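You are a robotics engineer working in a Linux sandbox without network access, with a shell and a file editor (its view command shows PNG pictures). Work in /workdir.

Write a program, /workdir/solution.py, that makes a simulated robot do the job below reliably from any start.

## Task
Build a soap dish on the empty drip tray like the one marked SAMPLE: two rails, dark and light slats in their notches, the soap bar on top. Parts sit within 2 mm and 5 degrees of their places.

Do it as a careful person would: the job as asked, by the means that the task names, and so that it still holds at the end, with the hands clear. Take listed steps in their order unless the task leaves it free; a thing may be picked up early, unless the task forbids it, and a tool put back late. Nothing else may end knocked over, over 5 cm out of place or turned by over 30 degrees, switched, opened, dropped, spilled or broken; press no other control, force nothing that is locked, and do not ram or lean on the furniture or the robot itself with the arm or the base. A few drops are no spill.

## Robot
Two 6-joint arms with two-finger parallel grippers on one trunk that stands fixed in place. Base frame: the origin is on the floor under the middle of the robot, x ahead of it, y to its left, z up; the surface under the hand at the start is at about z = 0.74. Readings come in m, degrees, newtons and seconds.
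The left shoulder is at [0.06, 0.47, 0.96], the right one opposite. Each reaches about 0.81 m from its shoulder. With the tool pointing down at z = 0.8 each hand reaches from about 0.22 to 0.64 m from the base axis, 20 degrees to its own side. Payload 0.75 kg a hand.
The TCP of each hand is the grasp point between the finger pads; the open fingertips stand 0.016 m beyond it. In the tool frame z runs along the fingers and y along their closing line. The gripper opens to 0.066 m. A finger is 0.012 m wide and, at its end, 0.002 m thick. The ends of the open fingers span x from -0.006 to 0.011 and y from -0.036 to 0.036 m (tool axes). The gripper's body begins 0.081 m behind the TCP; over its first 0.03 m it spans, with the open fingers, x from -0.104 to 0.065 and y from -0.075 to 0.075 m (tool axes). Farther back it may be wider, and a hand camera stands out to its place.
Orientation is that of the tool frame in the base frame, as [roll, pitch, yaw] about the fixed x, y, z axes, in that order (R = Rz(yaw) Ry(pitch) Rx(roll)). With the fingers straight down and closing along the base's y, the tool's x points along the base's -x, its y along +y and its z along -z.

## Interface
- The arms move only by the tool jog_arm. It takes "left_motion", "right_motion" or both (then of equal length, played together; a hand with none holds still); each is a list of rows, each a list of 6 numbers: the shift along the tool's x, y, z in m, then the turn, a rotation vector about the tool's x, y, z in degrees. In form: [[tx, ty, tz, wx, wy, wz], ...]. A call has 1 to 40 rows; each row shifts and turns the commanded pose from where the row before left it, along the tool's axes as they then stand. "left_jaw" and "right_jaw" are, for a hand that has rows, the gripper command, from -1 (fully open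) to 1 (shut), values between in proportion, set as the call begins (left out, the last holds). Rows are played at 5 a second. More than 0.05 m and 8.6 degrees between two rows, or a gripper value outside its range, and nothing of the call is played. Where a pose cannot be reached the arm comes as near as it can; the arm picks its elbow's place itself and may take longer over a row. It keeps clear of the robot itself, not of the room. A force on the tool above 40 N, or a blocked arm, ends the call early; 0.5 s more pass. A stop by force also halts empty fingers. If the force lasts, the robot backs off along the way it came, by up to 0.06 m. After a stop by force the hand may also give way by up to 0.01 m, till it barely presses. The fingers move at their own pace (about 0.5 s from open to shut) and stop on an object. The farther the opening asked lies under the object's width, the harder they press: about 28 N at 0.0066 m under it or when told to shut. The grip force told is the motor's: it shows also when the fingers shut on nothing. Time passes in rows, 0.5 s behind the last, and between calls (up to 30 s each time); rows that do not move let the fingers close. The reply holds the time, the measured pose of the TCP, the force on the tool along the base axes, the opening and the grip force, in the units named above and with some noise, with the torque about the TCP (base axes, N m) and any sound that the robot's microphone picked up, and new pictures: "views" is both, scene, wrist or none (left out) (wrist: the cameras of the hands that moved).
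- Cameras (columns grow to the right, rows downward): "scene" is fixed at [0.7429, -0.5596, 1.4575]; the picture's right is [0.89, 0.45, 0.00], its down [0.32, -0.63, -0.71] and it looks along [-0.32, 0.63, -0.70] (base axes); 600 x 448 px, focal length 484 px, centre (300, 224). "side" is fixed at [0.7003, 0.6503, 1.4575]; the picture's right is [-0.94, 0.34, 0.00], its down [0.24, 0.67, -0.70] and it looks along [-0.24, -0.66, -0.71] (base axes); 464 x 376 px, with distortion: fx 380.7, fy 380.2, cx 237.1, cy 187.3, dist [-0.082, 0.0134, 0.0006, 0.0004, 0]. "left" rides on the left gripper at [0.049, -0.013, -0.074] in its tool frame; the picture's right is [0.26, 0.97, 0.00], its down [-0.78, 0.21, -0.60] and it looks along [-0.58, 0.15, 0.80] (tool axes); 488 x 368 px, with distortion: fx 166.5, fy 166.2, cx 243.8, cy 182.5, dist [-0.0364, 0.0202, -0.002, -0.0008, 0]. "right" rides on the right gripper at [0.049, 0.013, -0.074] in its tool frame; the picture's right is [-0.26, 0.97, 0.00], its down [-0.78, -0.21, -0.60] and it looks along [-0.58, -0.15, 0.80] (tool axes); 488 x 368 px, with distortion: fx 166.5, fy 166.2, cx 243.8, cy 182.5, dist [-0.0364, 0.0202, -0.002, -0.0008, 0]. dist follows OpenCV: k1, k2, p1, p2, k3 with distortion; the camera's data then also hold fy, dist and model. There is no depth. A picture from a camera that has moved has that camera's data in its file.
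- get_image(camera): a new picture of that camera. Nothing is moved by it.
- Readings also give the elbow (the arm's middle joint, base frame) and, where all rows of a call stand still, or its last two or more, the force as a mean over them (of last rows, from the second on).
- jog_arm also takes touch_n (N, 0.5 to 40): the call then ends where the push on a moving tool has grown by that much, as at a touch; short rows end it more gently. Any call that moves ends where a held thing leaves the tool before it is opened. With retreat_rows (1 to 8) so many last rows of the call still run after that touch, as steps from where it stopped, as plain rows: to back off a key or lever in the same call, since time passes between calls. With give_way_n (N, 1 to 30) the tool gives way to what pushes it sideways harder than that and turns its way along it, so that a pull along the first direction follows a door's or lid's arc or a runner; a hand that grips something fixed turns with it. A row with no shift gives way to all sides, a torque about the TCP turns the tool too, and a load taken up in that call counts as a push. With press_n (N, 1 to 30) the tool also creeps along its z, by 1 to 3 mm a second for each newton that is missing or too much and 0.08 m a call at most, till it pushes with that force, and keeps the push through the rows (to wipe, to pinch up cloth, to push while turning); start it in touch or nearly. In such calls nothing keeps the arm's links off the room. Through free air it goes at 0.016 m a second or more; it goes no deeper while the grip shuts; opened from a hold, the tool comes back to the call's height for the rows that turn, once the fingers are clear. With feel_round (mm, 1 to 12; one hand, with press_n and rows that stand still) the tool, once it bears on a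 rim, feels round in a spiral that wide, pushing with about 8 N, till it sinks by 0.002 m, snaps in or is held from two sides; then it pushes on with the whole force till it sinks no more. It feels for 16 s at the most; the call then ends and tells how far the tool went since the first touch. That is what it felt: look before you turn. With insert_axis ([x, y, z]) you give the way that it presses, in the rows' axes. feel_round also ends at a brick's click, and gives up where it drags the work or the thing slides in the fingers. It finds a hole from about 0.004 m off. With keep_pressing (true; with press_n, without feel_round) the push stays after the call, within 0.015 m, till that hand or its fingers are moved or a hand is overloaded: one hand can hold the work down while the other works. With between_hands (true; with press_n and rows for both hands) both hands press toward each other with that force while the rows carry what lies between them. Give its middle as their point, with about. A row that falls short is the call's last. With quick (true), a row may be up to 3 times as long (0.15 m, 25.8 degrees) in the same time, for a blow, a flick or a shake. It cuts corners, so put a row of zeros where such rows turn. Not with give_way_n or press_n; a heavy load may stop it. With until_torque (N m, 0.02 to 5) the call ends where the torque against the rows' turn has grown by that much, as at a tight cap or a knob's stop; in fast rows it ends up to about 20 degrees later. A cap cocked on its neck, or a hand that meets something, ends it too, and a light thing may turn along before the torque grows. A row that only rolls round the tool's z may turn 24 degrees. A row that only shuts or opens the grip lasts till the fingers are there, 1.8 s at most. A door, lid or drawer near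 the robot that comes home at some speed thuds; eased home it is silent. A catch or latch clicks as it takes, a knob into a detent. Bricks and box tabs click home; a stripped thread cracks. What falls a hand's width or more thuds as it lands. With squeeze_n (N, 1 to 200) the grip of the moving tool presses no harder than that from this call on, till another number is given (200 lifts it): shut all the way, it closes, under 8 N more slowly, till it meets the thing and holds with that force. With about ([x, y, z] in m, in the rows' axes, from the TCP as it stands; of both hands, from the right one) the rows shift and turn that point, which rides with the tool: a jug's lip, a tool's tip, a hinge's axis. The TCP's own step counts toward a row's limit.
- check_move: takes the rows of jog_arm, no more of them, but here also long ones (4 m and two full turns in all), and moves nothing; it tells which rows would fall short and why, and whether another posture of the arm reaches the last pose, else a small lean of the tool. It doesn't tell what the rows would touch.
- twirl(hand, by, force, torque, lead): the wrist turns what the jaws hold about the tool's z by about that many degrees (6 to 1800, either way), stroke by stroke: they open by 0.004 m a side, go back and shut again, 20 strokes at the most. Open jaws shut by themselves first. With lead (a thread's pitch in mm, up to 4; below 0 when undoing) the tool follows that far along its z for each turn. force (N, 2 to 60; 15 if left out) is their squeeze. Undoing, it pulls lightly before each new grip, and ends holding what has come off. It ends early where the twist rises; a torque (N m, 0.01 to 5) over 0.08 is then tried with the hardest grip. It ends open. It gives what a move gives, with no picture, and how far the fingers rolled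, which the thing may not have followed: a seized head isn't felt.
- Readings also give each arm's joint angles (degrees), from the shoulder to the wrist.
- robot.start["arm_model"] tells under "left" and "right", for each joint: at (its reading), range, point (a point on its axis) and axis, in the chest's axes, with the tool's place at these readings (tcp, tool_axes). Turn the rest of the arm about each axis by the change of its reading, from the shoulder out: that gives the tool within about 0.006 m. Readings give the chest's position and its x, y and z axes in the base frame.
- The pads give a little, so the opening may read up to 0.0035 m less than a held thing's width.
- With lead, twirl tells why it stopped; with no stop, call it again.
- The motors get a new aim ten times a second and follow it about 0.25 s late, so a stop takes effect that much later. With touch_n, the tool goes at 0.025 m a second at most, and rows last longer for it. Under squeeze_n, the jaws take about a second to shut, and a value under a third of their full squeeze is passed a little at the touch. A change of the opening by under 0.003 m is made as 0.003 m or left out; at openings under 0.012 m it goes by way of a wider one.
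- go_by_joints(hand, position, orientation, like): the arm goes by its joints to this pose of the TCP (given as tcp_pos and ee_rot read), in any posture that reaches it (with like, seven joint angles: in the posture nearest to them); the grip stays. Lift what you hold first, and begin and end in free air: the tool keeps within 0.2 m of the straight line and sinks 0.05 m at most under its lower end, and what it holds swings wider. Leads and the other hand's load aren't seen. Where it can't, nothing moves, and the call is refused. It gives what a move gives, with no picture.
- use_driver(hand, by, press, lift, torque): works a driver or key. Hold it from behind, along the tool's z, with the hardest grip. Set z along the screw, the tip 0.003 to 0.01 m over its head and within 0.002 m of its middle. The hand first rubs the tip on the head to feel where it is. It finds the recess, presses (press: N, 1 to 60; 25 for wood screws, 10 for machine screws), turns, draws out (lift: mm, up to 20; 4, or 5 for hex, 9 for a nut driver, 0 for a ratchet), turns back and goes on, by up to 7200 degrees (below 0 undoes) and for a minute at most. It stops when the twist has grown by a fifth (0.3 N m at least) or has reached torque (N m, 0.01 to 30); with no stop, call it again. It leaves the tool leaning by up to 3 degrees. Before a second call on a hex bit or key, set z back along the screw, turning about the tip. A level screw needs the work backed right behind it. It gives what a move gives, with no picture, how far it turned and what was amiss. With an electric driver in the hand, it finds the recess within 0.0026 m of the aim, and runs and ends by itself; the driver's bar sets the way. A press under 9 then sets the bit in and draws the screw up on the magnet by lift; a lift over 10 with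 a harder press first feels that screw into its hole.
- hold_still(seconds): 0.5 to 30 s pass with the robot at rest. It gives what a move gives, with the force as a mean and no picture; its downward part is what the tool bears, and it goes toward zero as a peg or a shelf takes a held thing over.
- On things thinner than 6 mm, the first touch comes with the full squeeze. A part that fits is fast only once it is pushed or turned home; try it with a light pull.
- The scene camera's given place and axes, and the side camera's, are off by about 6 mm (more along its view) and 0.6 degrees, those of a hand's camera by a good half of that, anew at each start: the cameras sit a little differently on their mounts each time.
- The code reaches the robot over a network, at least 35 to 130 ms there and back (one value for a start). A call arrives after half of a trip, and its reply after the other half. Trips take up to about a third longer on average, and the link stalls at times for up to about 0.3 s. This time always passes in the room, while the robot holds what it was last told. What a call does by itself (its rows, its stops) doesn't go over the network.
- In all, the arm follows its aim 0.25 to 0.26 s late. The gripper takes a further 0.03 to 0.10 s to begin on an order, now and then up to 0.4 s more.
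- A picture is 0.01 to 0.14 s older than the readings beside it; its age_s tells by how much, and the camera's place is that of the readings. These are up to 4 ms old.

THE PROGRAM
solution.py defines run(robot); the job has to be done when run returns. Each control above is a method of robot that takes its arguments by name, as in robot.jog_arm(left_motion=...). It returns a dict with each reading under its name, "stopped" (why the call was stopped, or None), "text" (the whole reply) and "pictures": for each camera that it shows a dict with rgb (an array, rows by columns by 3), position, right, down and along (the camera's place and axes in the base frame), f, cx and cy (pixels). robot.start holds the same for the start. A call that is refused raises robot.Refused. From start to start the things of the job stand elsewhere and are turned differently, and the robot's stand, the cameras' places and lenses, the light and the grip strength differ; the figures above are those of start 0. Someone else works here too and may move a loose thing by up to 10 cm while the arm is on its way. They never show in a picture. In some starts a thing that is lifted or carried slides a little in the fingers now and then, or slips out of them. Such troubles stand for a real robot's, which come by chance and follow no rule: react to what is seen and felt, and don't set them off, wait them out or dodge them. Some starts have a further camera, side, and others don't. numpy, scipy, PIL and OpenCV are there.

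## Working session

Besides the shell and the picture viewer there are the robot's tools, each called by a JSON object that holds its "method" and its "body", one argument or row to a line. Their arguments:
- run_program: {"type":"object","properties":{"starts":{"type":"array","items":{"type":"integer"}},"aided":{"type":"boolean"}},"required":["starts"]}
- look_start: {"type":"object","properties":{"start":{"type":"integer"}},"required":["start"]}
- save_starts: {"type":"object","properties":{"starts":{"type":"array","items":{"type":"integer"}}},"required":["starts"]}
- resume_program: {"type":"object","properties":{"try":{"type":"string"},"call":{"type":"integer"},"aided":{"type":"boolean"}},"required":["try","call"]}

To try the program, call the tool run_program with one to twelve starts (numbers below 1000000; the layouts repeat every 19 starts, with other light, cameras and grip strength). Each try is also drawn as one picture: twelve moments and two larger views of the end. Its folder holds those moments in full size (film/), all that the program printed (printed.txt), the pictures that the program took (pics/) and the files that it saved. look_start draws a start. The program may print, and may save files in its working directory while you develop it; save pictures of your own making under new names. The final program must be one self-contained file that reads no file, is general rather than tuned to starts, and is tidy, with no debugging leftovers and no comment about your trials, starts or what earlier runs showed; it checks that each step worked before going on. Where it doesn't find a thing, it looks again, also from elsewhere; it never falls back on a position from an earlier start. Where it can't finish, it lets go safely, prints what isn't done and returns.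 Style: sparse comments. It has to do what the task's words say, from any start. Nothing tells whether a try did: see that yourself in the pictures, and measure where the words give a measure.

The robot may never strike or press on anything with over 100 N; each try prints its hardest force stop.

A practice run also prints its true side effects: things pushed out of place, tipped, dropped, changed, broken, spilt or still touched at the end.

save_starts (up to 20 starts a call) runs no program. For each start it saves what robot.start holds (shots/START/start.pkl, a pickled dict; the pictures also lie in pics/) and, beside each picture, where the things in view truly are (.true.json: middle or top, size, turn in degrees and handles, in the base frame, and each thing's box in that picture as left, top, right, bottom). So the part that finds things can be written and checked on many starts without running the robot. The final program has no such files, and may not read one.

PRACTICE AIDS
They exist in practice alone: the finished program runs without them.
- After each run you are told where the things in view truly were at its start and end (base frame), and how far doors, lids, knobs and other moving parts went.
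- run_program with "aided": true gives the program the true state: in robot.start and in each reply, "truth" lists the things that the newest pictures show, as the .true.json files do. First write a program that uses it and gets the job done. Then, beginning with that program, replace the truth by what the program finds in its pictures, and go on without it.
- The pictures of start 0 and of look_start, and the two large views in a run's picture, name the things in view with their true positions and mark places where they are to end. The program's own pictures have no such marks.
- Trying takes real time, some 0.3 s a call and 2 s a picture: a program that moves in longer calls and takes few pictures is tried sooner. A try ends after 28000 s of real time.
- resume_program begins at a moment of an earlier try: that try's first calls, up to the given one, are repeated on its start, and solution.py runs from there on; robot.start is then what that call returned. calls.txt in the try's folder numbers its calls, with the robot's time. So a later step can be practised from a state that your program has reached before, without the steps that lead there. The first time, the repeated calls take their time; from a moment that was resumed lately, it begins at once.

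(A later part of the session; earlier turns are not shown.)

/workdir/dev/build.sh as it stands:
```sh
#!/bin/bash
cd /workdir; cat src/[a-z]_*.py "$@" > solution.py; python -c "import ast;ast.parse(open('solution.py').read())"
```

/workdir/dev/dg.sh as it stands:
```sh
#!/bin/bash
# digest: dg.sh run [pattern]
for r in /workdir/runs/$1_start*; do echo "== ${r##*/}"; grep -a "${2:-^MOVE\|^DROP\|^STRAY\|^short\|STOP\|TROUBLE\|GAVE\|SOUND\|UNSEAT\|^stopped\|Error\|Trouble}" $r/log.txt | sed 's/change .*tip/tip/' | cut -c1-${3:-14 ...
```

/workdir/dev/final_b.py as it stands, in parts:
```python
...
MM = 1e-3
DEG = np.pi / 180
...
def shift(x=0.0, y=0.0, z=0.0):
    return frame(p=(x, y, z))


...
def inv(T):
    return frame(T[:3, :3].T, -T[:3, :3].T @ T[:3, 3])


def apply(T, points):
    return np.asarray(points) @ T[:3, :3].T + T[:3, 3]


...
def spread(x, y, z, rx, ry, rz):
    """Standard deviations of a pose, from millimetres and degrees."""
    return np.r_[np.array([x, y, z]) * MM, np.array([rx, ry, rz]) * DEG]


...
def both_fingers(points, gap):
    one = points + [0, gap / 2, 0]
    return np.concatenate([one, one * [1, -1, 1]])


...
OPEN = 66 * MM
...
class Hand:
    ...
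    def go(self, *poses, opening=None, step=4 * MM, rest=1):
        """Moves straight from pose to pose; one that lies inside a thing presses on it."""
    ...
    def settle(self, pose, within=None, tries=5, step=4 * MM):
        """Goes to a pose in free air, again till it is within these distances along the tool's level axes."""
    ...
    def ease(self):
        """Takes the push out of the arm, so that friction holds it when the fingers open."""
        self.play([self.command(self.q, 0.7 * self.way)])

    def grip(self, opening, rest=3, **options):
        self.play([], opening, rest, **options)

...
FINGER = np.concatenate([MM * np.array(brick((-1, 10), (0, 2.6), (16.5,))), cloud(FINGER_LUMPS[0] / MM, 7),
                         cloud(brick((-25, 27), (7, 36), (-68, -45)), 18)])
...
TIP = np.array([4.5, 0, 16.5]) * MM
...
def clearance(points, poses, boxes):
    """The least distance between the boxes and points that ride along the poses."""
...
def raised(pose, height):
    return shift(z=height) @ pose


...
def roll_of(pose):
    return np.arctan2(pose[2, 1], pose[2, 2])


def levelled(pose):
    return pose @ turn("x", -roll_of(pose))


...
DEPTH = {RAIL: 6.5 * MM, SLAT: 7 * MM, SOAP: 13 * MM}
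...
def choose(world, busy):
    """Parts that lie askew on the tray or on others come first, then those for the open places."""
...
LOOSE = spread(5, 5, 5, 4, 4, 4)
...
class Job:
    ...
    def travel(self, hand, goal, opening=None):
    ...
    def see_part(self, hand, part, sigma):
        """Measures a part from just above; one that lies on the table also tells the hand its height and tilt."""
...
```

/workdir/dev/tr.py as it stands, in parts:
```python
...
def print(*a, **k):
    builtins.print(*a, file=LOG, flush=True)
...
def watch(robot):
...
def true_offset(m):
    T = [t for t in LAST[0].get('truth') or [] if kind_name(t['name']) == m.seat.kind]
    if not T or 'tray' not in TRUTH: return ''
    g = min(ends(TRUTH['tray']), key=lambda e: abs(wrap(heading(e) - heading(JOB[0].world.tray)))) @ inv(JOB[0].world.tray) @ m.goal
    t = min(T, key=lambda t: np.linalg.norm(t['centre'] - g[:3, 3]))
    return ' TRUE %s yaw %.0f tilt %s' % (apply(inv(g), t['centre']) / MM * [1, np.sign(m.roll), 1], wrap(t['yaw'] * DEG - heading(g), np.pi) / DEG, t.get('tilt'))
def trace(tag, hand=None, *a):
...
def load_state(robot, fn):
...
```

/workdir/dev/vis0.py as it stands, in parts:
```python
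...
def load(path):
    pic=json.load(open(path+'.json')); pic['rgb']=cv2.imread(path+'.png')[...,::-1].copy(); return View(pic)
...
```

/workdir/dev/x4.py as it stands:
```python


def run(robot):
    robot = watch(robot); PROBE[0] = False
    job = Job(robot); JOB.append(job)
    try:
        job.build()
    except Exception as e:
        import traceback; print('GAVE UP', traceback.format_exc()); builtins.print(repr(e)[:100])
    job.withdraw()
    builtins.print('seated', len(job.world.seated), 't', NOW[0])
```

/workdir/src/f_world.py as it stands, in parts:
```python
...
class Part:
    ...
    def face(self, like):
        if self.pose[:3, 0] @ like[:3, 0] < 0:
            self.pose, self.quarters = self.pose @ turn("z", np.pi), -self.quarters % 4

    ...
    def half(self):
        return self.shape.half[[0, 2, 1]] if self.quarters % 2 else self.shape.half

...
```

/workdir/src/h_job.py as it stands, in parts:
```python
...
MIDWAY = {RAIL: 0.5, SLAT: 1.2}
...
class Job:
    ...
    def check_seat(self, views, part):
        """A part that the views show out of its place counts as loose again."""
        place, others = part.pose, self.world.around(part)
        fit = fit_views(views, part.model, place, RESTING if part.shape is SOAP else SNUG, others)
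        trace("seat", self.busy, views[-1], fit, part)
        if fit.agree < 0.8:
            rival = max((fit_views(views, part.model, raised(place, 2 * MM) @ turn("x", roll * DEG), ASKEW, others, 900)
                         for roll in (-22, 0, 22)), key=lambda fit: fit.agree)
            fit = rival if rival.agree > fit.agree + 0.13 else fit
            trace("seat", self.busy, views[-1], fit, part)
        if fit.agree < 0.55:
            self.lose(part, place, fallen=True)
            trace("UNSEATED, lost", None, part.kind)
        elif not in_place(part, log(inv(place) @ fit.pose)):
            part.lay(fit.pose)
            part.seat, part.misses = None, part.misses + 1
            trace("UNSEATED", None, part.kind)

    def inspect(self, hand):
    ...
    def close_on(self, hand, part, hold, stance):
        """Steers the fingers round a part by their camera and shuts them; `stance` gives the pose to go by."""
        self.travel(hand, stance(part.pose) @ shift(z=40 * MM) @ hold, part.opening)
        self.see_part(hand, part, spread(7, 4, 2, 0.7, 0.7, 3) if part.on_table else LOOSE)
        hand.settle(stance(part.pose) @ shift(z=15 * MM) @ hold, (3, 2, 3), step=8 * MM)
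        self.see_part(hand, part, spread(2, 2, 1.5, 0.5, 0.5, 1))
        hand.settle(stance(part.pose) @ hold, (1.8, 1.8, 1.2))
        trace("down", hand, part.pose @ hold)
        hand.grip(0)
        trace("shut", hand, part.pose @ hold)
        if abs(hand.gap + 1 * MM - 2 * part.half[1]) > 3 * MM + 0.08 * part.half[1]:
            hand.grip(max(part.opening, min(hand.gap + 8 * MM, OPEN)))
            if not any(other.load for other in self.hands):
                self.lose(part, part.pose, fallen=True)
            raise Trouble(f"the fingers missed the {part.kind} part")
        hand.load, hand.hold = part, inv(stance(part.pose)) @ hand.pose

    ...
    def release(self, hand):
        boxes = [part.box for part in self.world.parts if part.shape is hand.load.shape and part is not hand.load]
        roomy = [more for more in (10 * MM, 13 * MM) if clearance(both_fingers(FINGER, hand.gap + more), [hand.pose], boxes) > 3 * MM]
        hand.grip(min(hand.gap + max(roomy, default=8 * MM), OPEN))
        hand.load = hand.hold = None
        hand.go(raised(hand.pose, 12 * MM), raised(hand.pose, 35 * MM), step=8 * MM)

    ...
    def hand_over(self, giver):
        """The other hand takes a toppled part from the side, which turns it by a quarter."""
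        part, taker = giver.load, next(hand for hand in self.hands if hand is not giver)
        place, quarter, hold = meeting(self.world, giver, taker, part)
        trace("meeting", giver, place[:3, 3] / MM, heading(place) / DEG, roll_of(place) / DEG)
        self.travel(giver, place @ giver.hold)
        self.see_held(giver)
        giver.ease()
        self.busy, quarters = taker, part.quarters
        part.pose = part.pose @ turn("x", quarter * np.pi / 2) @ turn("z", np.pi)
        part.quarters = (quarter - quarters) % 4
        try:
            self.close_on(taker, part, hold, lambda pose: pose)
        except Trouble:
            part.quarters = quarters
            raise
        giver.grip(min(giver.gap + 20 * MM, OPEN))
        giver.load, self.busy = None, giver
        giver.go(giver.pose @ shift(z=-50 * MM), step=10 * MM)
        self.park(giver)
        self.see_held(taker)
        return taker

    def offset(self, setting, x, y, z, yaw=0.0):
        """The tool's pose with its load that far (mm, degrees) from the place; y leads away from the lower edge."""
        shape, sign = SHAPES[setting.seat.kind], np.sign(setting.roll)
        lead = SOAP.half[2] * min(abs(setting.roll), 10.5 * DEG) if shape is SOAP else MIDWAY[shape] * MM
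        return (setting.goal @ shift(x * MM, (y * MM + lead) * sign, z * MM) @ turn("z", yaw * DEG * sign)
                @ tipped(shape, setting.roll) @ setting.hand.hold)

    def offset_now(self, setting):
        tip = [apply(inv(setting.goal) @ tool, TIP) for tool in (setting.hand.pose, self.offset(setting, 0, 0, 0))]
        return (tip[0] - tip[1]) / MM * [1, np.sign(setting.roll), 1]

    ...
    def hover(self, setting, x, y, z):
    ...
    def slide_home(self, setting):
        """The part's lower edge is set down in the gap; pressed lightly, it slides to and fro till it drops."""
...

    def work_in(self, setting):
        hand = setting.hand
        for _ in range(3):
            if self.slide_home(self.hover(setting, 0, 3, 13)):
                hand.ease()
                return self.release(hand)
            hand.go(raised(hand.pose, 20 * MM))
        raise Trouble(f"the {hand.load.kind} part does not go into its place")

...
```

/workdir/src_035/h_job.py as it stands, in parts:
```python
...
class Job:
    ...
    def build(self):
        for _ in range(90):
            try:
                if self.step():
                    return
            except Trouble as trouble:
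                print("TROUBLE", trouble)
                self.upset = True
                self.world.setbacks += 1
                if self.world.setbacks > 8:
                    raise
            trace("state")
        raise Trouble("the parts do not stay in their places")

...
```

```bash
cd /workdir; cat dev/vw.py
```

```text
# usage: vw.py run_dir n n n ... [-s scale] [-c cols] [-b x0,y0,x1,y1] [-r raw]
exec(open('/workdir/dev/common.py').read())
import argparse
def loadview(fn):
    d=pickle.load(open(fn,'rb'))
    v=View(dict(right=[1,0,0],down=[0,1,0],along=[0,0,1],position=[0,0,0],rgb=d['rgb'],f=d['f'][0],fy=d['f'][1],cx=d['c'][0],cy=d['c'][1],dist=d['k']))
    v.pose=d['pose']; v.given=d['given']; v.blocked=np.unpackbits(d['blocked'])[:v.blocked.size].reshape(v.blocked.shape).copy()
    return v,[Body(*i) for i in d['items']],d
if __name__=='__main__' and 'vw.py' in sys.argv[0]:
    ap=argparse.ArgumentParser(); ap.add_argument('run'); ap.add_argument('n',nargs='+',type=int); ap.add_argument('-s',type=int,default=1); ap.add_argument('-c',type=int,default=3); ap.add_argument('-b'); ap.add_argument('-r',action='store_true')
    a=ap.parse_args(); ims=[]
    for n in a.n:
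        v,items,d=loadview(f'{a.run}/v{n:03d}.pkl'); im=draw(v,[] if a.r else items,a.s,a.b and list(map(int,a.b.split(',')))).copy()
        cv2.putText(im,f'{n} {d["tag"]}',(4,14),0,.5,(255,255,255)); ims.append(im)
    montage(ims,min(a.c,len(ims)))
```

```bash
cd /workdir; sed -n 100,124p runs/039_start1054/calls.txt | cut -c1-200; python3 -c "
import numpy as np; np.set_printoptions(precision=1,suppress=True)
L=np.load('runs/039_start1054/lags.npy'); print(L[10:32])"; cat dev/x5.py dev/x11.py | head -60
```

```text
100 293.1 s jog_arm
101 296.6 s jog_arm
102 298.8 s jog_arm
103 301.1 s jog_arm
104 304.9 s jog_arm
105 306.4 s jog_arm
106 307.4 s jog_arm
107 308.7 s jog_arm
108 310.7 s jog_arm
109 314.5 s jog_arm
110 315.2 s jog_arm
111 324.3 s jog_arm
112 326.4 s jog_arm
113 327.2 s jog_arm
114 337.5 s jog_arm
115 339.4 s jog_arm
116 340.2 s jog_arm
117 342.4 s jog_arm
118 343.2 s jog_arm
119 345.5 s jog_arm
120 346.8 s jog_arm
121 348.6 s jog_arm
122 349.3 s jog_arm
123 350.5 s jog_arm
124 352.3 s jog_arm
[[ 0.3  0.  -0.1 71.4]
 [ 0.4 -0.2 -0.4 43.5]
 [-0.   0.  -1.3 43.2]
 [-0.5 -0.1 -0.9 45.8]
 [-0.1 -1.4  0.7 45.3]
 [-0.8  0.5 -1.2 88.9]
 [ 0.8  0.1 -1.6 86. ]
 [ 2.1 -0.7  1.4 85.8]
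 [-0.3 -0.8  0.1 85.8]
 [ 1.3  0.5 -1.1 88.8]
 [ 0.5  2.3 -1.  87.1]
 [ 0.   0.6 -1.9 86.2]
 [-0.1  0.6 -1.6 86.2]
 [ 0.3 -0.4 -0.5 86.3]
 [ 1.5 -1.4  4.2 43.7]
 [-2.1 -0.2 -3.8 43.8]
 [ 2.9  0.   2.4 43. ]
 [ 0.4 -0.4 -0.4 43.4]
 [-1.7  0.8 -1.2 87.2]
 [-0.3  0.6 -0.7 86.6]
 [-0.1  0.3  0.8 86. ]
 [ 0.2  0.3  2.3 43.3]]


def run(robot):
    robot = watch(robot)
    job = load_state(robot, '/workdir/runs/015_start0/state071.pkl')
    aided_build(job)


def run(robot):
    robot = watch(robot)
    job = load_state(robot, '/workdir/runs/031_start61/state278.pkl'); w = job.world
    d = pickle.load(open('/workdir/runs/031_start61/v102.pkl', 'rb')); h = d['hands'][1]; hand = job.hands[1]
    hand.take(robot.start); hand.aim, hand.adrift = hand.read, True
    hand.hold, hand.error, hand.load = h[5], h[6], next(p for p in w.parts if p.kind == 'soap'); job.busy = hand
    job.upset = job.disturbed = True; w.setbacks = 1
    try:
        job.build()
    except Exception as e:
        import traceback; print('GAVE UP', traceback.format_exc()); builtins.print(repr(e)[:100])
    job.withdraw()
    builtins.print('seated', len(job.world.seated), 't', NOW[0])
```

```bash
cd /workdir; for r in runs/03[0-9]_start*; do [ -f $r/log.txt ] && grep -a -B1 -A0 "^UNSEATED" $r/log.txt | grep -a "seat" | head -3 | cut -c1-120 | sed "s|^|${r##*/} |"; done | head -60
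```

```text
031_start32   seat dark agree 0.78 [ 0.4 -0.6  1.7 25.   0.2  0.1] v046 TRUE [ 0. -1. 21.] 180.0 tilt 26 d [ 0.4  0.4 -0.3] 0.1
031_start58   seat dark agree 0.91 [-0.8 -0.3  2.2 25.3  0.2  0. ] v046 TRUE [-1.  0. 21.] 0.0 tilt 26 d [ 0.2 -0.3  0.2] 0.1
031_start61   seat soap agree 0.25 [-1.1 -0.9  0.   0.  -0.   0.7] v118 TRUE [-7. -2. 41.] -100.0 tilt 10 d [ 7.9  0.9 -1. ] 10.7
031_start61   seat dark agree 0.13 [-0.   0.  -0.   0.  -0.1  0. ]  TRUE [24. 63. 22.] -42.0 tilt 16 d [-24. -11.  -3.] 42.0
031_start61   seat dark agree 0.35 [-0.3 -4.8 -1.1 24.4  3.4 -5.1]  TRUE [ 14. -56.  26.] -8.0 tilt 31 d [-14.3  -0.8  -8.1] 3.7
033_start61   seat light agree 0.05 [ 0.1 -0.  -0.1  0.  -0.   0. ]  TRUE [77. -9. 22.] 133.0 tilt 97 d [-76.9 -17.   -3.1] 47.0
033_start61   seat light agree 0.08 [ 0.   0.1 -0.3  0.   0.2  0. ]  TRUE [77. -9. 22.] 133.0 tilt 97 d [-77.   35.1  -3.3] 47.0
033_start61   seat dark agree 0.19 [-0.   0.3  0.2 -0.1 -0.3  0.1]  TRUE [114.  32.  24.] -49.0 tilt 34 d [-114.    20.3   -4.8] 49.
034_start66   seat rail agree 0.96 [ 0.3 -1.8  3.3 21.6  0.1  0.2] v040 TRUE [25. -1. 13.] -90.0 tilt 20 d [0.2 0.7 0.3] 0.2
034_start66   seat light agree 0.35 [-0.4 -0.5  0.7  0.2 -0.2 -0.3]  TRUE [ -1. -27.  22.] -3.0 tilt 5 d [ 0.6  0.5 -2.3] 2.7
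034_start66   seat dark agree 0.81 [  0.2  -0.4   1.4 -20.9  -0.7  -0.1] v107 TRUE [ -1. -52.  21.] -1.0 tilt 30 d [ 1.2 -0.4 -0.6] 
034_start72   seat dark agree 0.83 [  0.5   1.1   2.7 -17.3   1.6   0.1] v088 TRUE [ 0. 52. 21.] 0.0 tilt 18 d [0.5 1.1 0.7] -0.1
035_start104   seat light agree 0.35 [-0.1 -0.2 -0.1 -0.   0.4 -0.3]  TRUE [ -1. -28.  22.] 176.0 tilt 5 d [ 0.9  1.8 -3.1] 3.7
036_start123   seat soap agree 0.79 [ 0.4  2.1 -0.  -0.   0.   1.8] v117 TRUE [ 2.  0. 40.] 92.0 tilt 0 d [ 0.1 -0.4 -0. ] -0.2
036_start123   seat soap agree 0.79 [-0.3  1.8 -0.   0.   0.   0.3] v140 TRUE [ 2.  0. 40.] 90.0 tilt 0 d [-0.2  0.3 -0. ] 0.3
036_start28   seat dark agree 0.53 [ 0.2 -0.1  0.4 -0.1  0.1 -0.2]  TRUE [ 0. 52. 19.] -2.0 tilt 0 d [ 1.1 -0.1  0.4] 0.8
036_start47   seat dark agree 0.82 [  0.9  -0.7   0.7 -24.4  -0.6  -0.2] v099 TRUE [  0. -51.  21.] -1.0 tilt 26 d [ 0.9 -1.7 -1.3] 
036_start47   seat soap agree 0.80 [ 0.3  2.  -0.  -0.   0.   0.1] v164 TRUE [ 1.  0. 40.] 90.0 tilt 0 d [ 1.  -0.3 -0. ] 0.1
036_start711   seat light agree 0.95 [ 0.2 -0.6  1.7 11.   1.7  0.7] v057 TRUE [ 0. 26. 21.] -179.0 tilt 11 d [ 0.2 -0.6 -0.3] -0.1
036_start711   seat soap agree 0.84 [ 0.4  1.5 -1.4 -0.2  0.1 -1.4] v116 TRUE [ 1.  0. 40.] 89.0 tilt 0 d [ 0.5 -0.4 -1.4] -0.4
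039_start1054   seat rail agree 0.95 [ 0.5 -1.5  3.  23.7 -0.5 -0.1] v040 TRUE [24. -1. 13.] -90.0 tilt 21 d [ 1.5  0.5 -0. ] -0.2
039_start1054   seat rail agree 0.63 [-1.3 -0.7 -0.5  0.3  0.3 -0.2]  TRUE [-28.   0.   8.] 89.0 tilt 4 d [0.3 1.8 1.5] -0.2
039_start1054   seat rail agree 0.81 [-2.1 -3.3  1.7 25.   0.1 -0.2] v075 TRUE [23.  0. 14.] -91.0 tilt 26 d [ 0.8  1.7 -2.3] -0.2
039_start1073   seat dark agree 0.63 [  0.7   0.6   0.7 -14.    2.9  -0.1] v097 TRUE [ -1. -53.  21.] 179.0 tilt 31 d [ 0.8  1.6 -1.3]
```

```bash
cd /workdir; cat > dev/x12.py <<'E'


def run(robot):
    robot = watch(robot); PROBE[0] = True
    job = load_state(robot, '/workdir/runs/039_start1054/state113.pkl'); w = job.world
    move = choose(w, job.busy); trace('move', move.hand, move)
    hand, part, hold = move.hand, move.part, move.hold
    part.face(move.start)
    def show(tag):
        r = robot.get_image(camera=hand.name)
        T = [(t['name'][:4], np.round((np.array(t['centre']) - TRUTH['tray'][:3, 3]) * 1000).tolist(), t.get('tilt')) for t in r['truth'] if 'rail' in t['name'] or 'tray' in t['name']]
        print(tag, 'tip', apply(inv(w.tray), apply(hand.pose, TIP)) / MM, 'gap %.1f' % (hand.gap / MM), 'q1 %.1f' % (hand.q[1] / DEG), 'F', hand.force, T)
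    job.travel(hand, levelled(part.pose) @ shift(z=40 * MM) @ hold, part.opening)
    job.see_part(hand, part, LOOSE)
    hand.settle(levelled(part.pose) @ shift(z=15 * MM) @ hold, (3, 2, 3), step=8 * MM)
    job.see_part(hand, part, spread(2, 2, 1.5, 0.5, 0.5, 1))
    base = levelled(part.pose)
    hand.settle(base @ hold, (1.8, 1.8, 1.2)); show('down')
    hand.grip(2 * part.half[1] + 3 * MM); show('narrow')
    s = np.sign(roll_of(part.pose))
    for y in (1.5, 3, 4.5, 6):
        hand.go(base @ shift(y=s * y * MM) @ hold); show('push %.1f' % y)
    hand.grip(20 * MM); hand.go(raised(hand.pose, 30 * MM)); show('up')
E
dev/build.sh dev/tr.py dev/x12.py
```

```text
(no output)
```

{"method": "resume_program", "body": {
  "try": "039_start1054",
  "call": 113,
  "aided": true
}}

```text
start 1054: the program ran to its end; ended at 355 s after 20 calls; force stops 0; side effects: none; picture: runs/040_start1054/film.png
truly, at the start (base frame, m): notched rail middle [0.383, -0.133, 0.75], turned 18.0 degrees; notched rail middle [0.514, 0.003, 0.75], turned 93.0 degrees; dark slat middle [0.376, 0.299, 0.749], turned 141.0 degrees; light slat middle [0.512, 0.156, 0.749], turned -122.0 degrees; dark slat middle [0.377, 0.203, 0.749], turned -93.0 degrees; light slat middle [0.497, 0.264, 0.749], turned 37.0 degrees; dark slat middle [0.347, -0.007, 0.749], turned -2.0 degrees; spearmint soap bar middle [0.685, 0.319, 0.752], turned -104.0 degrees; rosemary scent bottle middle [0.498, -0.255, 0.788], turned -87.0 degrees; spearmint scent bottle middle [0.588, -0.235, 0.788], turned -86.0 degrees; drip tray middle [0.638, 0.08, 0.748], turned -90.0 degrees
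truly, at the end (base frame, m): notched rail middle [0.666, 0.079, 0.758], turned -90.0 degrees; notched rail middle [0.612, 0.079, 0.758], turned 90.0 degrees; dark slat middle [0.376, 0.299, 0.749], turned 141.0 degrees; light slat middle [0.512, 0.156, 0.749], turned -122.0 degrees; dark slat middle [0.377, 0.203, 0.749], turned -93.0 degrees; light slat middle [0.497, 0.264, 0.749], turned 37.0 degrees; dark slat middle [0.347, -0.007, 0.749], turned -2.0 degrees; spearmint soap bar middle [0.685, 0.319, 0.752], turned -104.0 degrees; drip tray middle [0.638, 0.079, 0.748], turned -90.0 degrees; sample soap dish middle [0.836, 0.158, 0.786], turned -108.0 degrees; rosemary scent bottle middle [0.498, -0.255, 0.788], turned -87.0 degrees; spearmint scent bottle middle [0.588, -0.235, 0.788], turned -86.0 degrees; eucalyptus scent bottle middle [0.683, -0.265, 0.788], turned -96.0 degrees
```

```bash
cd /workdir; cut -c1-220 runs/040_start1054/log.txt
```

```text
MOVE 113 t0 rail [26 -1] l c19.9 a-36 l33 p-24 SEAT [27  0] r22.0
  tray left agree 0.79 inn [-0.1 -0.4  0.6 -0.  -0.6 -0.1] err [-0.3 -0.1 -0.2  2.9  1.2 -2.1] [ 6.  17.5 -0.3] 0.27 v001
  held rail agree 0.94 change [-0.2 -0.7  0.5 -1.1  0.2  0.2] tip [-37.4  17.3  37.9] lean 33.3 v002 TRUE [24. -1. 13.] -90.0 tilt 21 d [0.6 0.7 0.1] 0.1
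  tray left agree 0.77 inn [ 0.9 -0.1  1.1  0.3 -0.   0.1] err [-0.2 -0.1 -0.2  2.9  1.2 -2.2] [ 6.1 17.1 -1.1] 0.27 v003
  held rail agree 0.93 change [ 0.5 -0.1 -0.4  0.7 -0.3 -0. ] tip [-36.3   6.9  16.1] lean 32.9 v004 TRUE [24. -1. 13.] -90.0 tilt 21 d [ 0.7  0.2 -0.3] -0.1
down tip [ 35.4 -25.3  16.1] gap 19.7 q1 65.2 F [-16.    6.5   5.2] [('notc', [27.0, -1.0, 10.0], 0), ('notc', [-27.0, 0.0, 10.0], 0), ('drip', [0.0, 0.0, 0.0], 0)]
narrow tip [ 34.  -26.5  17.4] gap 12.7 q1 65.2 F [-1.1  0.7  2.7] [('notc', [27.0, -1.0, 10.0], 0), ('notc', [-27.0, 0.0, 10.0], 0), ('drip', [0.0, 0.0, 0.0], 0)]
push 1.5 tip [ 34.4 -25.5  16.4] gap 12.8 q1 65.4 F [-16.    6.5   4.1] [('notc', [26.0, 0.0, 10.0], 1), ('notc', [-27.0, 0.0, 10.0], 0), ('drip', [0.0, 0.0, 0.0], 0)]
push 3.0 tip [ 34.3 -26.1  15.9] gap 12.8 q1 65.6 F [-16.2   6.4   4. ] [('notc', [27.0, -1.0, 10.0], 1), ('notc', [-27.0, 0.0, 10.0], 0), ('drip', [0.0, 0.0, 0.0], 0)]
push 4.5 tip [ 33.5 -26.7  15.6] gap 13.0 q1 66.3 F [-18.6   8.    4.6] [('notc', [27.0, -1.0, 10.0], 0), ('notc', [-27.0, 0.0, 10.0], 0), ('drip', [0.0, 0.0, 0.0], 0)]
push 6.0 tip [ 33.1 -27.   15.1] gap 13.0 q1 66.5 F [-18.9   8.1   4.2] [('notc', [27.0, -1.0, 10.0], 0), ('notc', [-27.0, 0.0, 10.0], 0), ('drip', [0.0, 0.0, 0.0], 0)]
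up tip [ 34.7 -26.8  40.2] gap 20.0 q1 63.9 F [-1.1  0.6 -5.7] [('notc', [28.0, 0.0, 10.0], 0), ('notc', [-26.0, 0.0, 10.0], 0), ('drip', [0.0, 0.0, 0.0], 0)]
```

```bash
cd /workdir; cat /tmp/ed.py; rm -rf src_038; cp -r src src_038; python3 - <<'E'
exec(open('/tmp/ed.py').read())
fn='/workdir/src/h_job.py'
s=open(fn).read()
def rep(a,b):
    global s
    assert s.count(a)==1,(a,s.count(a)); s=s.replace(a,b)
rep('''        boxes = [part.box for part in self.world.parts if part.shape is hand.load.shape and part is not hand.load]
        roomy = [more for more in (10 * MM, 13 * MM) if clearance(both_fingers(FINGER, hand.gap + more), [hand.pose], boxes) > 3 * MM]
        hand.grip(min(hand.gap + max(roomy, default=8 * MM), OPEN))
''','''        boxes = [part.box for part in self.world.parts if part.shape is hand.load.shape and part is not hand.load]
        least, *wider = 2 * hand.load.half[1] + np.array([7, 9, 12]) * MM
        roomy = [opening for opening in wider if clearance(both_fingers(FINGER, opening), [hand.pose], boxes) > 3 * MM]
        hand.grip(min(max(roomy, default=least), OPEN))
''')
rep('''    def work_in(self, setting):
        hand = setting.hand
        for _ in range(3):
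            if self.slide_home(self.hover(setting, 0, 3, 13)):
                hand.ease()
                return self.release(hand)
''','''    def straighten(self, setting):
        """A part that went in well tipped may stick so; the loosened fingers push its top upright."""
        hand, shape = setting.hand, setting.hand.load.shape
        x, _, z = self.offset_now(setting)
        upright = (2 * shape.half[2] - DEPTH[shape]) / MM * np.sin(abs(setting.roll)) - MIDWAY[shape] + 0.5
        hand.grip(hand.gap + 3.2 * MM)
        trace("probe", hand, "loosened %.1f" % (hand.gap / MM), hand.load)
        with suppress(Trouble):
            hand.go(self.offset(setting, x, min(upright, 4.5), z), step=1.5 * MM, rest=2)
        trace("step", hand, self, setting)

    def work_in(self, setting):
        hand = setting.hand
        for _ in range(3):
            held = self.hover(setting, 0, 3, 13)
            if self.slide_home(held):
                hand.ease()
                if abs(held.roll) > 14 * DEG:
                    self.straighten(held)
                return self.release(hand)
''')
rep('''            except Trouble:
                trace("TROUBLE", None, sys.exc_info()[1])
                self.upset = True
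                self.world.setbacks += 1
                if self.world.setbacks > 8:
                    raise
''','''            except Trouble as trouble:
                trace("TROUBLE", None, trouble)
                self.upset = True
                self.world.setbacks += 1
                if self.world.setbacks > 8:
                    raise
                print(f"Trying again, as {trouble}.")
''')
rep('''            trace("UNSEATED, lost", None, part.kind)
''','''            print(f"A {part.kind} part is not seen in its place; looking for it.")
''')
rep('''            trace("UNSEATED", None, part.kind)
''','''            print(f"A {part.kind} part sits badly; setting it again.")
''')
rep('''        trace("down", hand, part.pose @ hold)
        hand.grip(0)
        trace("shut", hand, part.pose @ hold)
''','''        trace("down", hand, stance(part.pose) @ hold)
        hand.grip(0)
        trace("shut", hand, stance(part.pose) @ hold)
''')
open(fn,'w').write(s)
E
grep -ah "shut miss" runs/036_start*/log.txt runs/039*/log.txt | sed 's/.*gap //' | sort -n | uniq -c | tr '\n' ' '; grep -ah "loosened" runs/036_start*/log.txt | cut -c1-18 | sort | uniq -c
```

```text
def sub(fn, old, new):
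    fn='/workdir/src/'+fn; s=open(fn).read(); assert s.count(old)==1,(fn,old,s.count(old)); open(fn,'w').write(s.replace(old,new))
def cut(fn, a, b, new):
    fn='/workdir/src/'+fn; s=open(fn).read(); assert s.count(a)==1,(fn,a,s.count(a)); i=s.index(a); j=s.index(b,i+1) if b else len(s); open(fn,'w').write(s[:i]+new+s[j:])
      3 9.0      10 9.1      13 9.2       3 9.3       2 9.6       4 9.7       6 9.8      22 9.9      10 10.0      12 10.1       6 10.2       1 10.3       1 19.3       2 53.1       1 53.2       1 53.3       4 53.4       2 53.5       1 53.6       1 53.7       1 55.7       1 56.4       1 56.5       1 56.7       1 56.8       1 57.1       1 57.2       1   loosened 56.2 [1
      1   loosened 56.3 [-
      1   loosened 56.4 [-
      3   loosened 56.4 [1
      1   loosened 56.4 [2
      1   loosened 56.8 [1
      1   loosened 57.0 [1
      1   loosened 60.1 [2
```

```bash
cd /workdir; sed -i 's/UNSEAT\\|/UNSEAT\\|^A \\|/' dev/dg.sh; cat dev/x4.py > dev/x13.py; cat >> dev/x13.py <<'E'


_straighten = Job.straighten
def _s2(self, setting):
    hand = setting.hand
    def show(tag):
        self.robot.get_image(camera=hand.name)
        print('NUDGE', tag, setting.seat.kind, 'r%.0f' % (setting.roll / DEG), self.offset_now(setting), 'q1 %.1f' % (hand.q[1] / DEG), true_offset(setting))
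    grip = hand.grip
    def g2(*a, **k):
        grip(*a, **k); show('loose')
    hand.grip = g2
    _straighten(self, setting)
    del hand.grip
    show('after')
Job.straighten = _s2
E
dev/build.sh dev/tr.py dev/x13.py
```

```text
(no output)
```

{"method": "run_program", "body": {
  "starts": [1054,1073,66,47,1092,1111,32,58],
  "aided": true
}}

```text
start 1054: the program ran to its end; ended at 894 s after 372 calls; force stops 0; side effects: none; picture: runs/041_start1054/film.png
truly, at the start (base frame, m): notched rail middle [0.383, -0.133, 0.75], turned 18.0 degrees; notched rail middle [0.514, 0.003, 0.75], turned 93.0 degrees; dark slat middle [0.376, 0.299, 0.749], turned 141.0 degrees; light slat middle [0.512, 0.156, 0.749], turned -122.0 degrees; dark slat middle [0.377, 0.203, 0.749], turned -93.0 degrees; light slat middle [0.497, 0.264, 0.749], turned 37.0 degrees; dark slat middle [0.347, -0.007, 0.749], turned -2.0 degrees; spearmint soap bar middle [0.685, 0.319, 0.752], turned -104.0 degrees; rosemary scent bottle middle [0.498, -0.255, 0.788], turned -87.0 degrees; spearmint scent bottle middle [0.588, -0.235, 0.788], turned -86.0 degrees; drip tray middle [0.638, 0.08, 0.748], turned -90.0 degrees
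truly, at the end (base frame, m): notched rail middle [0.666, 0.08, 0.758], turned -90.0 degrees; notched rail middle [0.612, 0.081, 0.758], turned 90.0 degrees; dark slat middle [0.639, 0.081, 0.767], turned -1.0 degrees; light slat middle [0.639, 0.054, 0.767], turned 179.0 degrees; dark slat middle [0.639, 0.133, 0.767], turned 179.0 degrees; light slat middle [0.64, 0.107, 0.767], turned -1.0 degrees; dark slat middle [0.639, 0.028, 0.767], turned 0.0 degrees; spearmint soap bar middle [0.639, 0.081, 0.788], turned 90.0 degrees; rosemary scent bottle middle [0.498, -0.255, 0.788], turned -87.0 degrees; spearmint scent bottle middle [0.588, -0.235, 0.788], turned -86.0 degrees
seated 8 t 894.0

start 1073: the program ran to its end; ended at 940 s after 391 calls; force stops 0; side effects: none; picture: runs/041_start1073/film.png
truly, at the start (base frame, m): notched rail middle [0.383, -0.133, 0.75], turned 18.0 degrees; notched rail middle [0.514, 0.003, 0.75], turned 93.0 degrees; dark slat middle [0.376, 0.299, 0.749], turned 141.0 degrees; light slat middle [0.512, 0.156, 0.749], turned -122.0 degrees; dark slat middle [0.377, 0.203, 0.749], turned -93.0 degrees; light slat middle [0.497, 0.264, 0.749], turned 37.0 degrees; dark slat middle [0.347, -0.007, 0.749], turned -2.0 degrees; spearmint soap bar middle [0.685, 0.319, 0.752], turned -104.0 degrees; rosemary scent bottle middle [0.498, -0.255, 0.788], turned -87.0 degrees; drip tray middle [0.638, 0.08, 0.748], turned -90.0 degrees; spearmint scent bottle middle [0.588, -0.235, 0.788], turned -86.0 degrees
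truly, at the end (base frame, m): notched rail middle [0.666, 0.08, 0.758], turned -91.0 degrees; notched rail middle [0.612, 0.081, 0.758], turned 89.0 degrees; dark slat middle [0.639, 0.132, 0.767], turned -1.0 degrees; light slat middle [0.639, 0.054, 0.767], turned 178.0 degrees; dark slat middle [0.639, 0.08, 0.767], turned 178.0 degrees; light slat middle [0.639, 0.106, 0.767], turned -1.0 degrees; dark slat middle [0.638, 0.028, 0.767], turned 179.0 degrees; spearmint soap bar middle [0.639, 0.08, 0.788], turned 90.0 degrees; rosemary scent bottle middle [0.498, -0.255, 0.788], turned -87.0 degrees; spearmint scent bottle middle [0.588, -0.235, 0.788], turned -86.0 degrees
seated 8 t 939.7

start 66: the program ran to its end; ended at 1100 s after 437 calls; force stops 0; side effects: none; picture: runs/041_start66/film.png
truly, at the start (base frame, m): notched rail middle [0.383, -0.133, 0.75], turned 18.0 degrees; notched rail middle [0.514, 0.003, 0.75], turned 93.0 degrees; dark slat middle [0.376, 0.299, 0.749], turned 141.0 degrees; light slat middle [0.512, 0.156, 0.749], turned -122.0 degrees; dark slat middle [0.377, 0.203, 0.749], turned -93.0 degrees; light slat middle [0.497, 0.264, 0.749], turned 37.0 degrees; dark slat middle [0.347, -0.007, 0.749], turned -2.0 degrees; spearmint soap bar middle [0.685, 0.319, 0.752], turned -104.0 degrees; rosemary scent bottle middle [0.498, -0.255, 0.788], turned -87.0 degrees; spearmint scent bottle middle [0.588, -0.235, 0.788], turned -86.0 degrees; drip tray middle [0.638, 0.08, 0.748], turned -90.0 degrees
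truly, at the end (base frame, m): notched rail middle [0.664, 0.08, 0.758], turned -90.0 degrees; notched rail middle [0.61, 0.081, 0.758], turned 90.0 degrees; dark slat middle [0.637, 0.133, 0.767], turned -2.0 degrees; light slat middle [0.637, 0.055, 0.767], turned 178.0 degrees; dark slat middle [0.637, 0.081, 0.767], turned 179.0 degrees; light slat middle [0.637, 0.107, 0.767], turned -1.0 degrees; dark slat middle [0.637, 0.029, 0.767], turned -2.0 degrees; spearmint soap bar middle [0.637, 0.083, 0.788], turned 90.0 degrees; rosemary scent bottle middle [0.498, -0.255, 0.788], turned -87.0 degrees; spearmint scent bottle middle [0.588, -0.235, 0.788], turned -86.0 degrees
seated 8 t 1100.3

start 47: the program ran to its end; ended at 869 s after 363 calls; force stops 0; side effects: none; picture: runs/041_start47/film.png
truly, at the start (base frame, m): notched rail middle [0.383, -0.133, 0.75], turned 18.0 degrees; notched rail middle [0.514, 0.003, 0.75], turned 93.0 degrees; dark slat middle [0.376, 0.3, 0.749], turned 141.0 degrees; light slat middle [0.512, 0.156, 0.749], turned -122.0 degrees; dark slat middle [0.377, 0.203, 0.749], turned -93.0 degrees; light slat middle [0.497, 0.264, 0.749], turned 37.0 degrees; dark slat middle [0.347, -0.006, 0.749], turned -2.0 degrees; spearmint soap bar middle [0.684, 0.32, 0.752], turned -104.0 degrees; rosemary scent bottle middle [0.498, -0.255, 0.788], turned -87.0 degrees; spearmint scent bottle middle [0.588, -0.235, 0.788], turned -86.0 degrees; drip tray middle [0.638, 0.08, 0.748], turned -90.0 degrees
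truly, at the end (base frame, m): notched rail middle [0.665, 0.08, 0.758], turned -90.0 degrees; notched rail middle [0.611, 0.082, 0.758], turned 90.0 degrees; dark slat middle [0.638, 0.133, 0.767], turned -1.0 degrees; light slat middle [0.638, 0.055, 0.767], turned 179.0 degrees; dark slat middle [0.638, 0.081, 0.767], turned 178.0 degrees; light slat middle [0.638, 0.107, 0.767], turned -1.0 degrees; dark slat middle [0.638, 0.029, 0.767], turned -2.0 degrees; spearmint soap bar middle [0.639, 0.081, 0.788], turned 90.0 degrees; rosemary scent bottle middle [0.498, -0.255, 0.788], turned -87.0 degrees; spearmint scent bottle middle [0.588, -0.235, 0.788], turned -86.0 degrees
seated 8 t 869.3

start 1092: the program ran to its end; ended at 907 s after 357 calls; force stops 0; side effects: none; picture: runs/041_start1092/film.png
truly, at the start (base frame, m): notched rail middle [0.383, -0.133, 0.75], turned 18.0 degrees; notched rail middle [0.514, 0.003, 0.75], turned 93.0 degrees; dark slat middle [0.376, 0.299, 0.749], turned 141.0 degrees; light slat middle [0.512, 0.156, 0.749], turned -122.0 degrees; dark slat middle [0.377, 0.203, 0.749], turned -93.0 degrees; light slat middle [0.497, 0.264, 0.749], turned 37.0 degrees; dark slat middle [0.347, -0.007, 0.749], turned -2.0 degrees; spearmint soap bar middle [0.685, 0.319, 0.752], turned -104.0 degrees; rosemary scent bottle middle [0.498, -0.255, 0.788], turned -87.0 degrees; spearmint scent bottle middle [0.588, -0.235, 0.788], turned -86.0 degrees; drip tray middle [0.638, 0.08, 0.748], turned -90.0 degrees
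truly, at the end (base frame, m): notched rail middle [0.664, 0.08, 0.758], turned -90.0 degrees; notched rail middle [0.61, 0.081, 0.758], turned 90.0 degrees; dark slat middle [0.637, 0.133, 0.767], turned -2.0 degrees; light slat middle [0.636, 0.055, 0.767], turned 178.0 degrees; dark slat middle [0.637, 0.081, 0.767], turned 178.0 degrees; light slat middle [0.637, 0.107, 0.767], turned -1.0 degrees; dark slat middle [0.636, 0.029, 0.767], turned -1.0 degrees; spearmint soap bar middle [0.638, 0.082, 0.788], turned 90.0 degrees; rosemary scent bottle middle [0.498, -0.255, 0.788], turned -87.0 degrees; spearmint scent bottle middle [0.588, -0.235, 0.788], turned -86.0 degrees
seated 8 t 906.7

start 1111: the program ran to its end; ended at 1349 s after 537 calls; force stops 0; side effects: none; picture: runs/041_start1111/film.png
truly, at the start (base frame, m): notched rail middle [0.383, -0.133, 0.75], turned 18.0 degrees; notched rail middle [0.514, 0.003, 0.75], turned 93.0 degrees; dark slat middle [0.376, 0.3, 0.749], turned 141.0 degrees; light slat middle [0.512, 0.156, 0.749], turned -122.0 degrees; dark slat middle [0.377, 0.203, 0.749], turned -93.0 degrees; light slat middle [0.497, 0.264, 0.749], turned 37.0 degrees; dark slat middle [0.347, -0.006, 0.749], turned -2.0 degrees; spearmint soap bar middle [0.684, 0.32, 0.752], turned -104.0 degrees; rosemary scent bottle middle [0.498, -0.255, 0.788], turned -87.0 degrees; spearmint scent bottle middle [0.588, -0.235, 0.788], turned -86.0 degrees; drip tray middle [0.638, 0.08, 0.748], turned -90.0 degrees; eucalyptus scent bottle middle [0.683, -0.265, 0.788], turned -96.0 degrees
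truly, at the end (base frame, m): notched rail middle [0.665, 0.08, 0.758], turned -91.0 degrees; notched rail middle [0.611, 0.082, 0.758], turned 89.0 degrees; dark slat middle [0.639, 0.133, 0.767], turned -1.0 degrees; light slat middle [0.638, 0.055, 0.767], turned 178.0 degrees; dark slat middle [0.638, 0.081, 0.767], turned 178.0 degrees; light slat middle [0.638, 0.107, 0.767], turned -1.0 degrees; dark slat middle [0.637, 0.028, 0.767], turned 178.0 degrees; spearmint soap bar middle [0.638, 0.081, 0.788], turned 90.0 degrees; rosemary scent bottle middle [0.498, -0.255, 0.788], turned -87.0 degrees; spearmint scent bottle middle [0.588, -0.235, 0.788], turned -86.0 degrees
seated 8 t 1348.8

start 32: the program ran to its end; ended at 913 s after 358 calls; force stops 0; side effects: none; picture: runs/041_start32/film.png
truly, at the start (base frame, m): notched rail middle [0.368, 0.042, 0.75], turned -87.0 degrees; notched rail middle [0.581, -0.208, 0.75], turned -56.0 degrees; dark slat middle [0.478, 0.236, 0.749], turned 148.0 degrees; light slat middle [0.469, -0.116, 0.749], turned 5.0 degrees; dark slat middle [0.42, -0.196, 0.749], turned 118.0 degrees; light slat middle [0.322, 0.151, 0.749], turned -92.0 degrees; dark slat middle [0.615, 0.205, 0.749], turned 21.0 degrees; spearmint soap bar middle [0.447, 0.112, 0.752], turned -28.0 degrees; drip tray middle [0.588, -0.02, 0.748], turned -90.0 degrees; rosemary scent bottle middle [0.448, -0.355, 0.788], turned -87.0 degrees
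truly, at the end (base frame, m): notched rail middle [0.562, -0.02, 0.758], turned -90.0 degrees; notched rail middle [0.617, -0.02, 0.758], turned 90.0 degrees; dark slat middle [0.59, -0.072, 0.767], turned 0.0 degrees; light slat middle [0.59, 0.006, 0.767], turned 180.0 degrees; dark slat middle [0.59, -0.02, 0.767], turned 180.0 degrees; light slat middle [0.59, -0.046, 0.767], turned 180.0 degrees; dark slat middle [0.59, 0.032, 0.767], turned 0.0 degrees; spearmint soap bar middle [0.59, -0.019, 0.788], turned 90.0 degrees; rosemary scent bottle middle [0.448, -0.355, 0.788], turned -87.0 degrees; spearmint scent bottle middle [0.538, -0.335, 0.788], turned -86.0 degrees; eucalyptus scent bottle middle [0.633, -0.365, 0.788], turned -96.0 degrees
seated 8 t 912.9

start 58: the program ran to its end; ended at 839 s after 327 calls; force stops 0; side effects: none; picture: runs/041_start58/film.png
truly, at the start (base frame, m): notched rail middle [0.319, 0.049, 0.75], turned 111.0 degrees; notched rail middle [0.595, -0.181, 0.75], turned -172.0 degrees; dark slat middle [0.351, 0.218, 0.749], turned -147.0 degrees; light slat middle [0.443, 0.03, 0.749], turned -122.0 degrees; dark slat middle [0.588, 0.162, 0.749], turned -107.0 degrees; light slat middle [0.459, 0.203, 0.749], turned 128.0 degrees; dark slat middle [0.368, -0.198, 0.749], turned -75.0 degrees; spearmint soap bar middle [0.416, -0.097, 0.752], turned 15.0 degrees; rosemary scent bottle middle [0.448, -0.355, 0.788], turned -87.0 degrees; drip tray middle [0.588, -0.02, 0.748], turned -90.0 degrees
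truly, at the end (base frame, m): notched rail middle [0.616, -0.02, 0.758], turned 90.0 degrees; notched rail middle [0.561, -0.02, 0.758], turned -90.0 degrees; dark slat middle [0.588, 0.032, 0.767], turned 0.0 degrees; light slat middle [0.588, 0.006, 0.767], turned 0.0 degrees; dark slat middle [0.589, -0.072, 0.767], turned 0.0 degrees; light slat middle [0.588, -0.046, 0.767], turned 180.0 degrees; dark slat middle [0.588, -0.02, 0.767], turned 0.0 degrees; spearmint soap bar middle [0.588, -0.019, 0.788], turned 90.0 degrees; rosemary scent bottle middle [0.448, -0.355, 0.788], turned -87.0 degrees; spearmint scent bottle middle [0.538, -0.335, 0.788], turned -86.0 degrees; eucalyptus scent bottle middle [0.633, -0.365, 0.788], turned -96.0 degrees
seated 8 t 838.9
```

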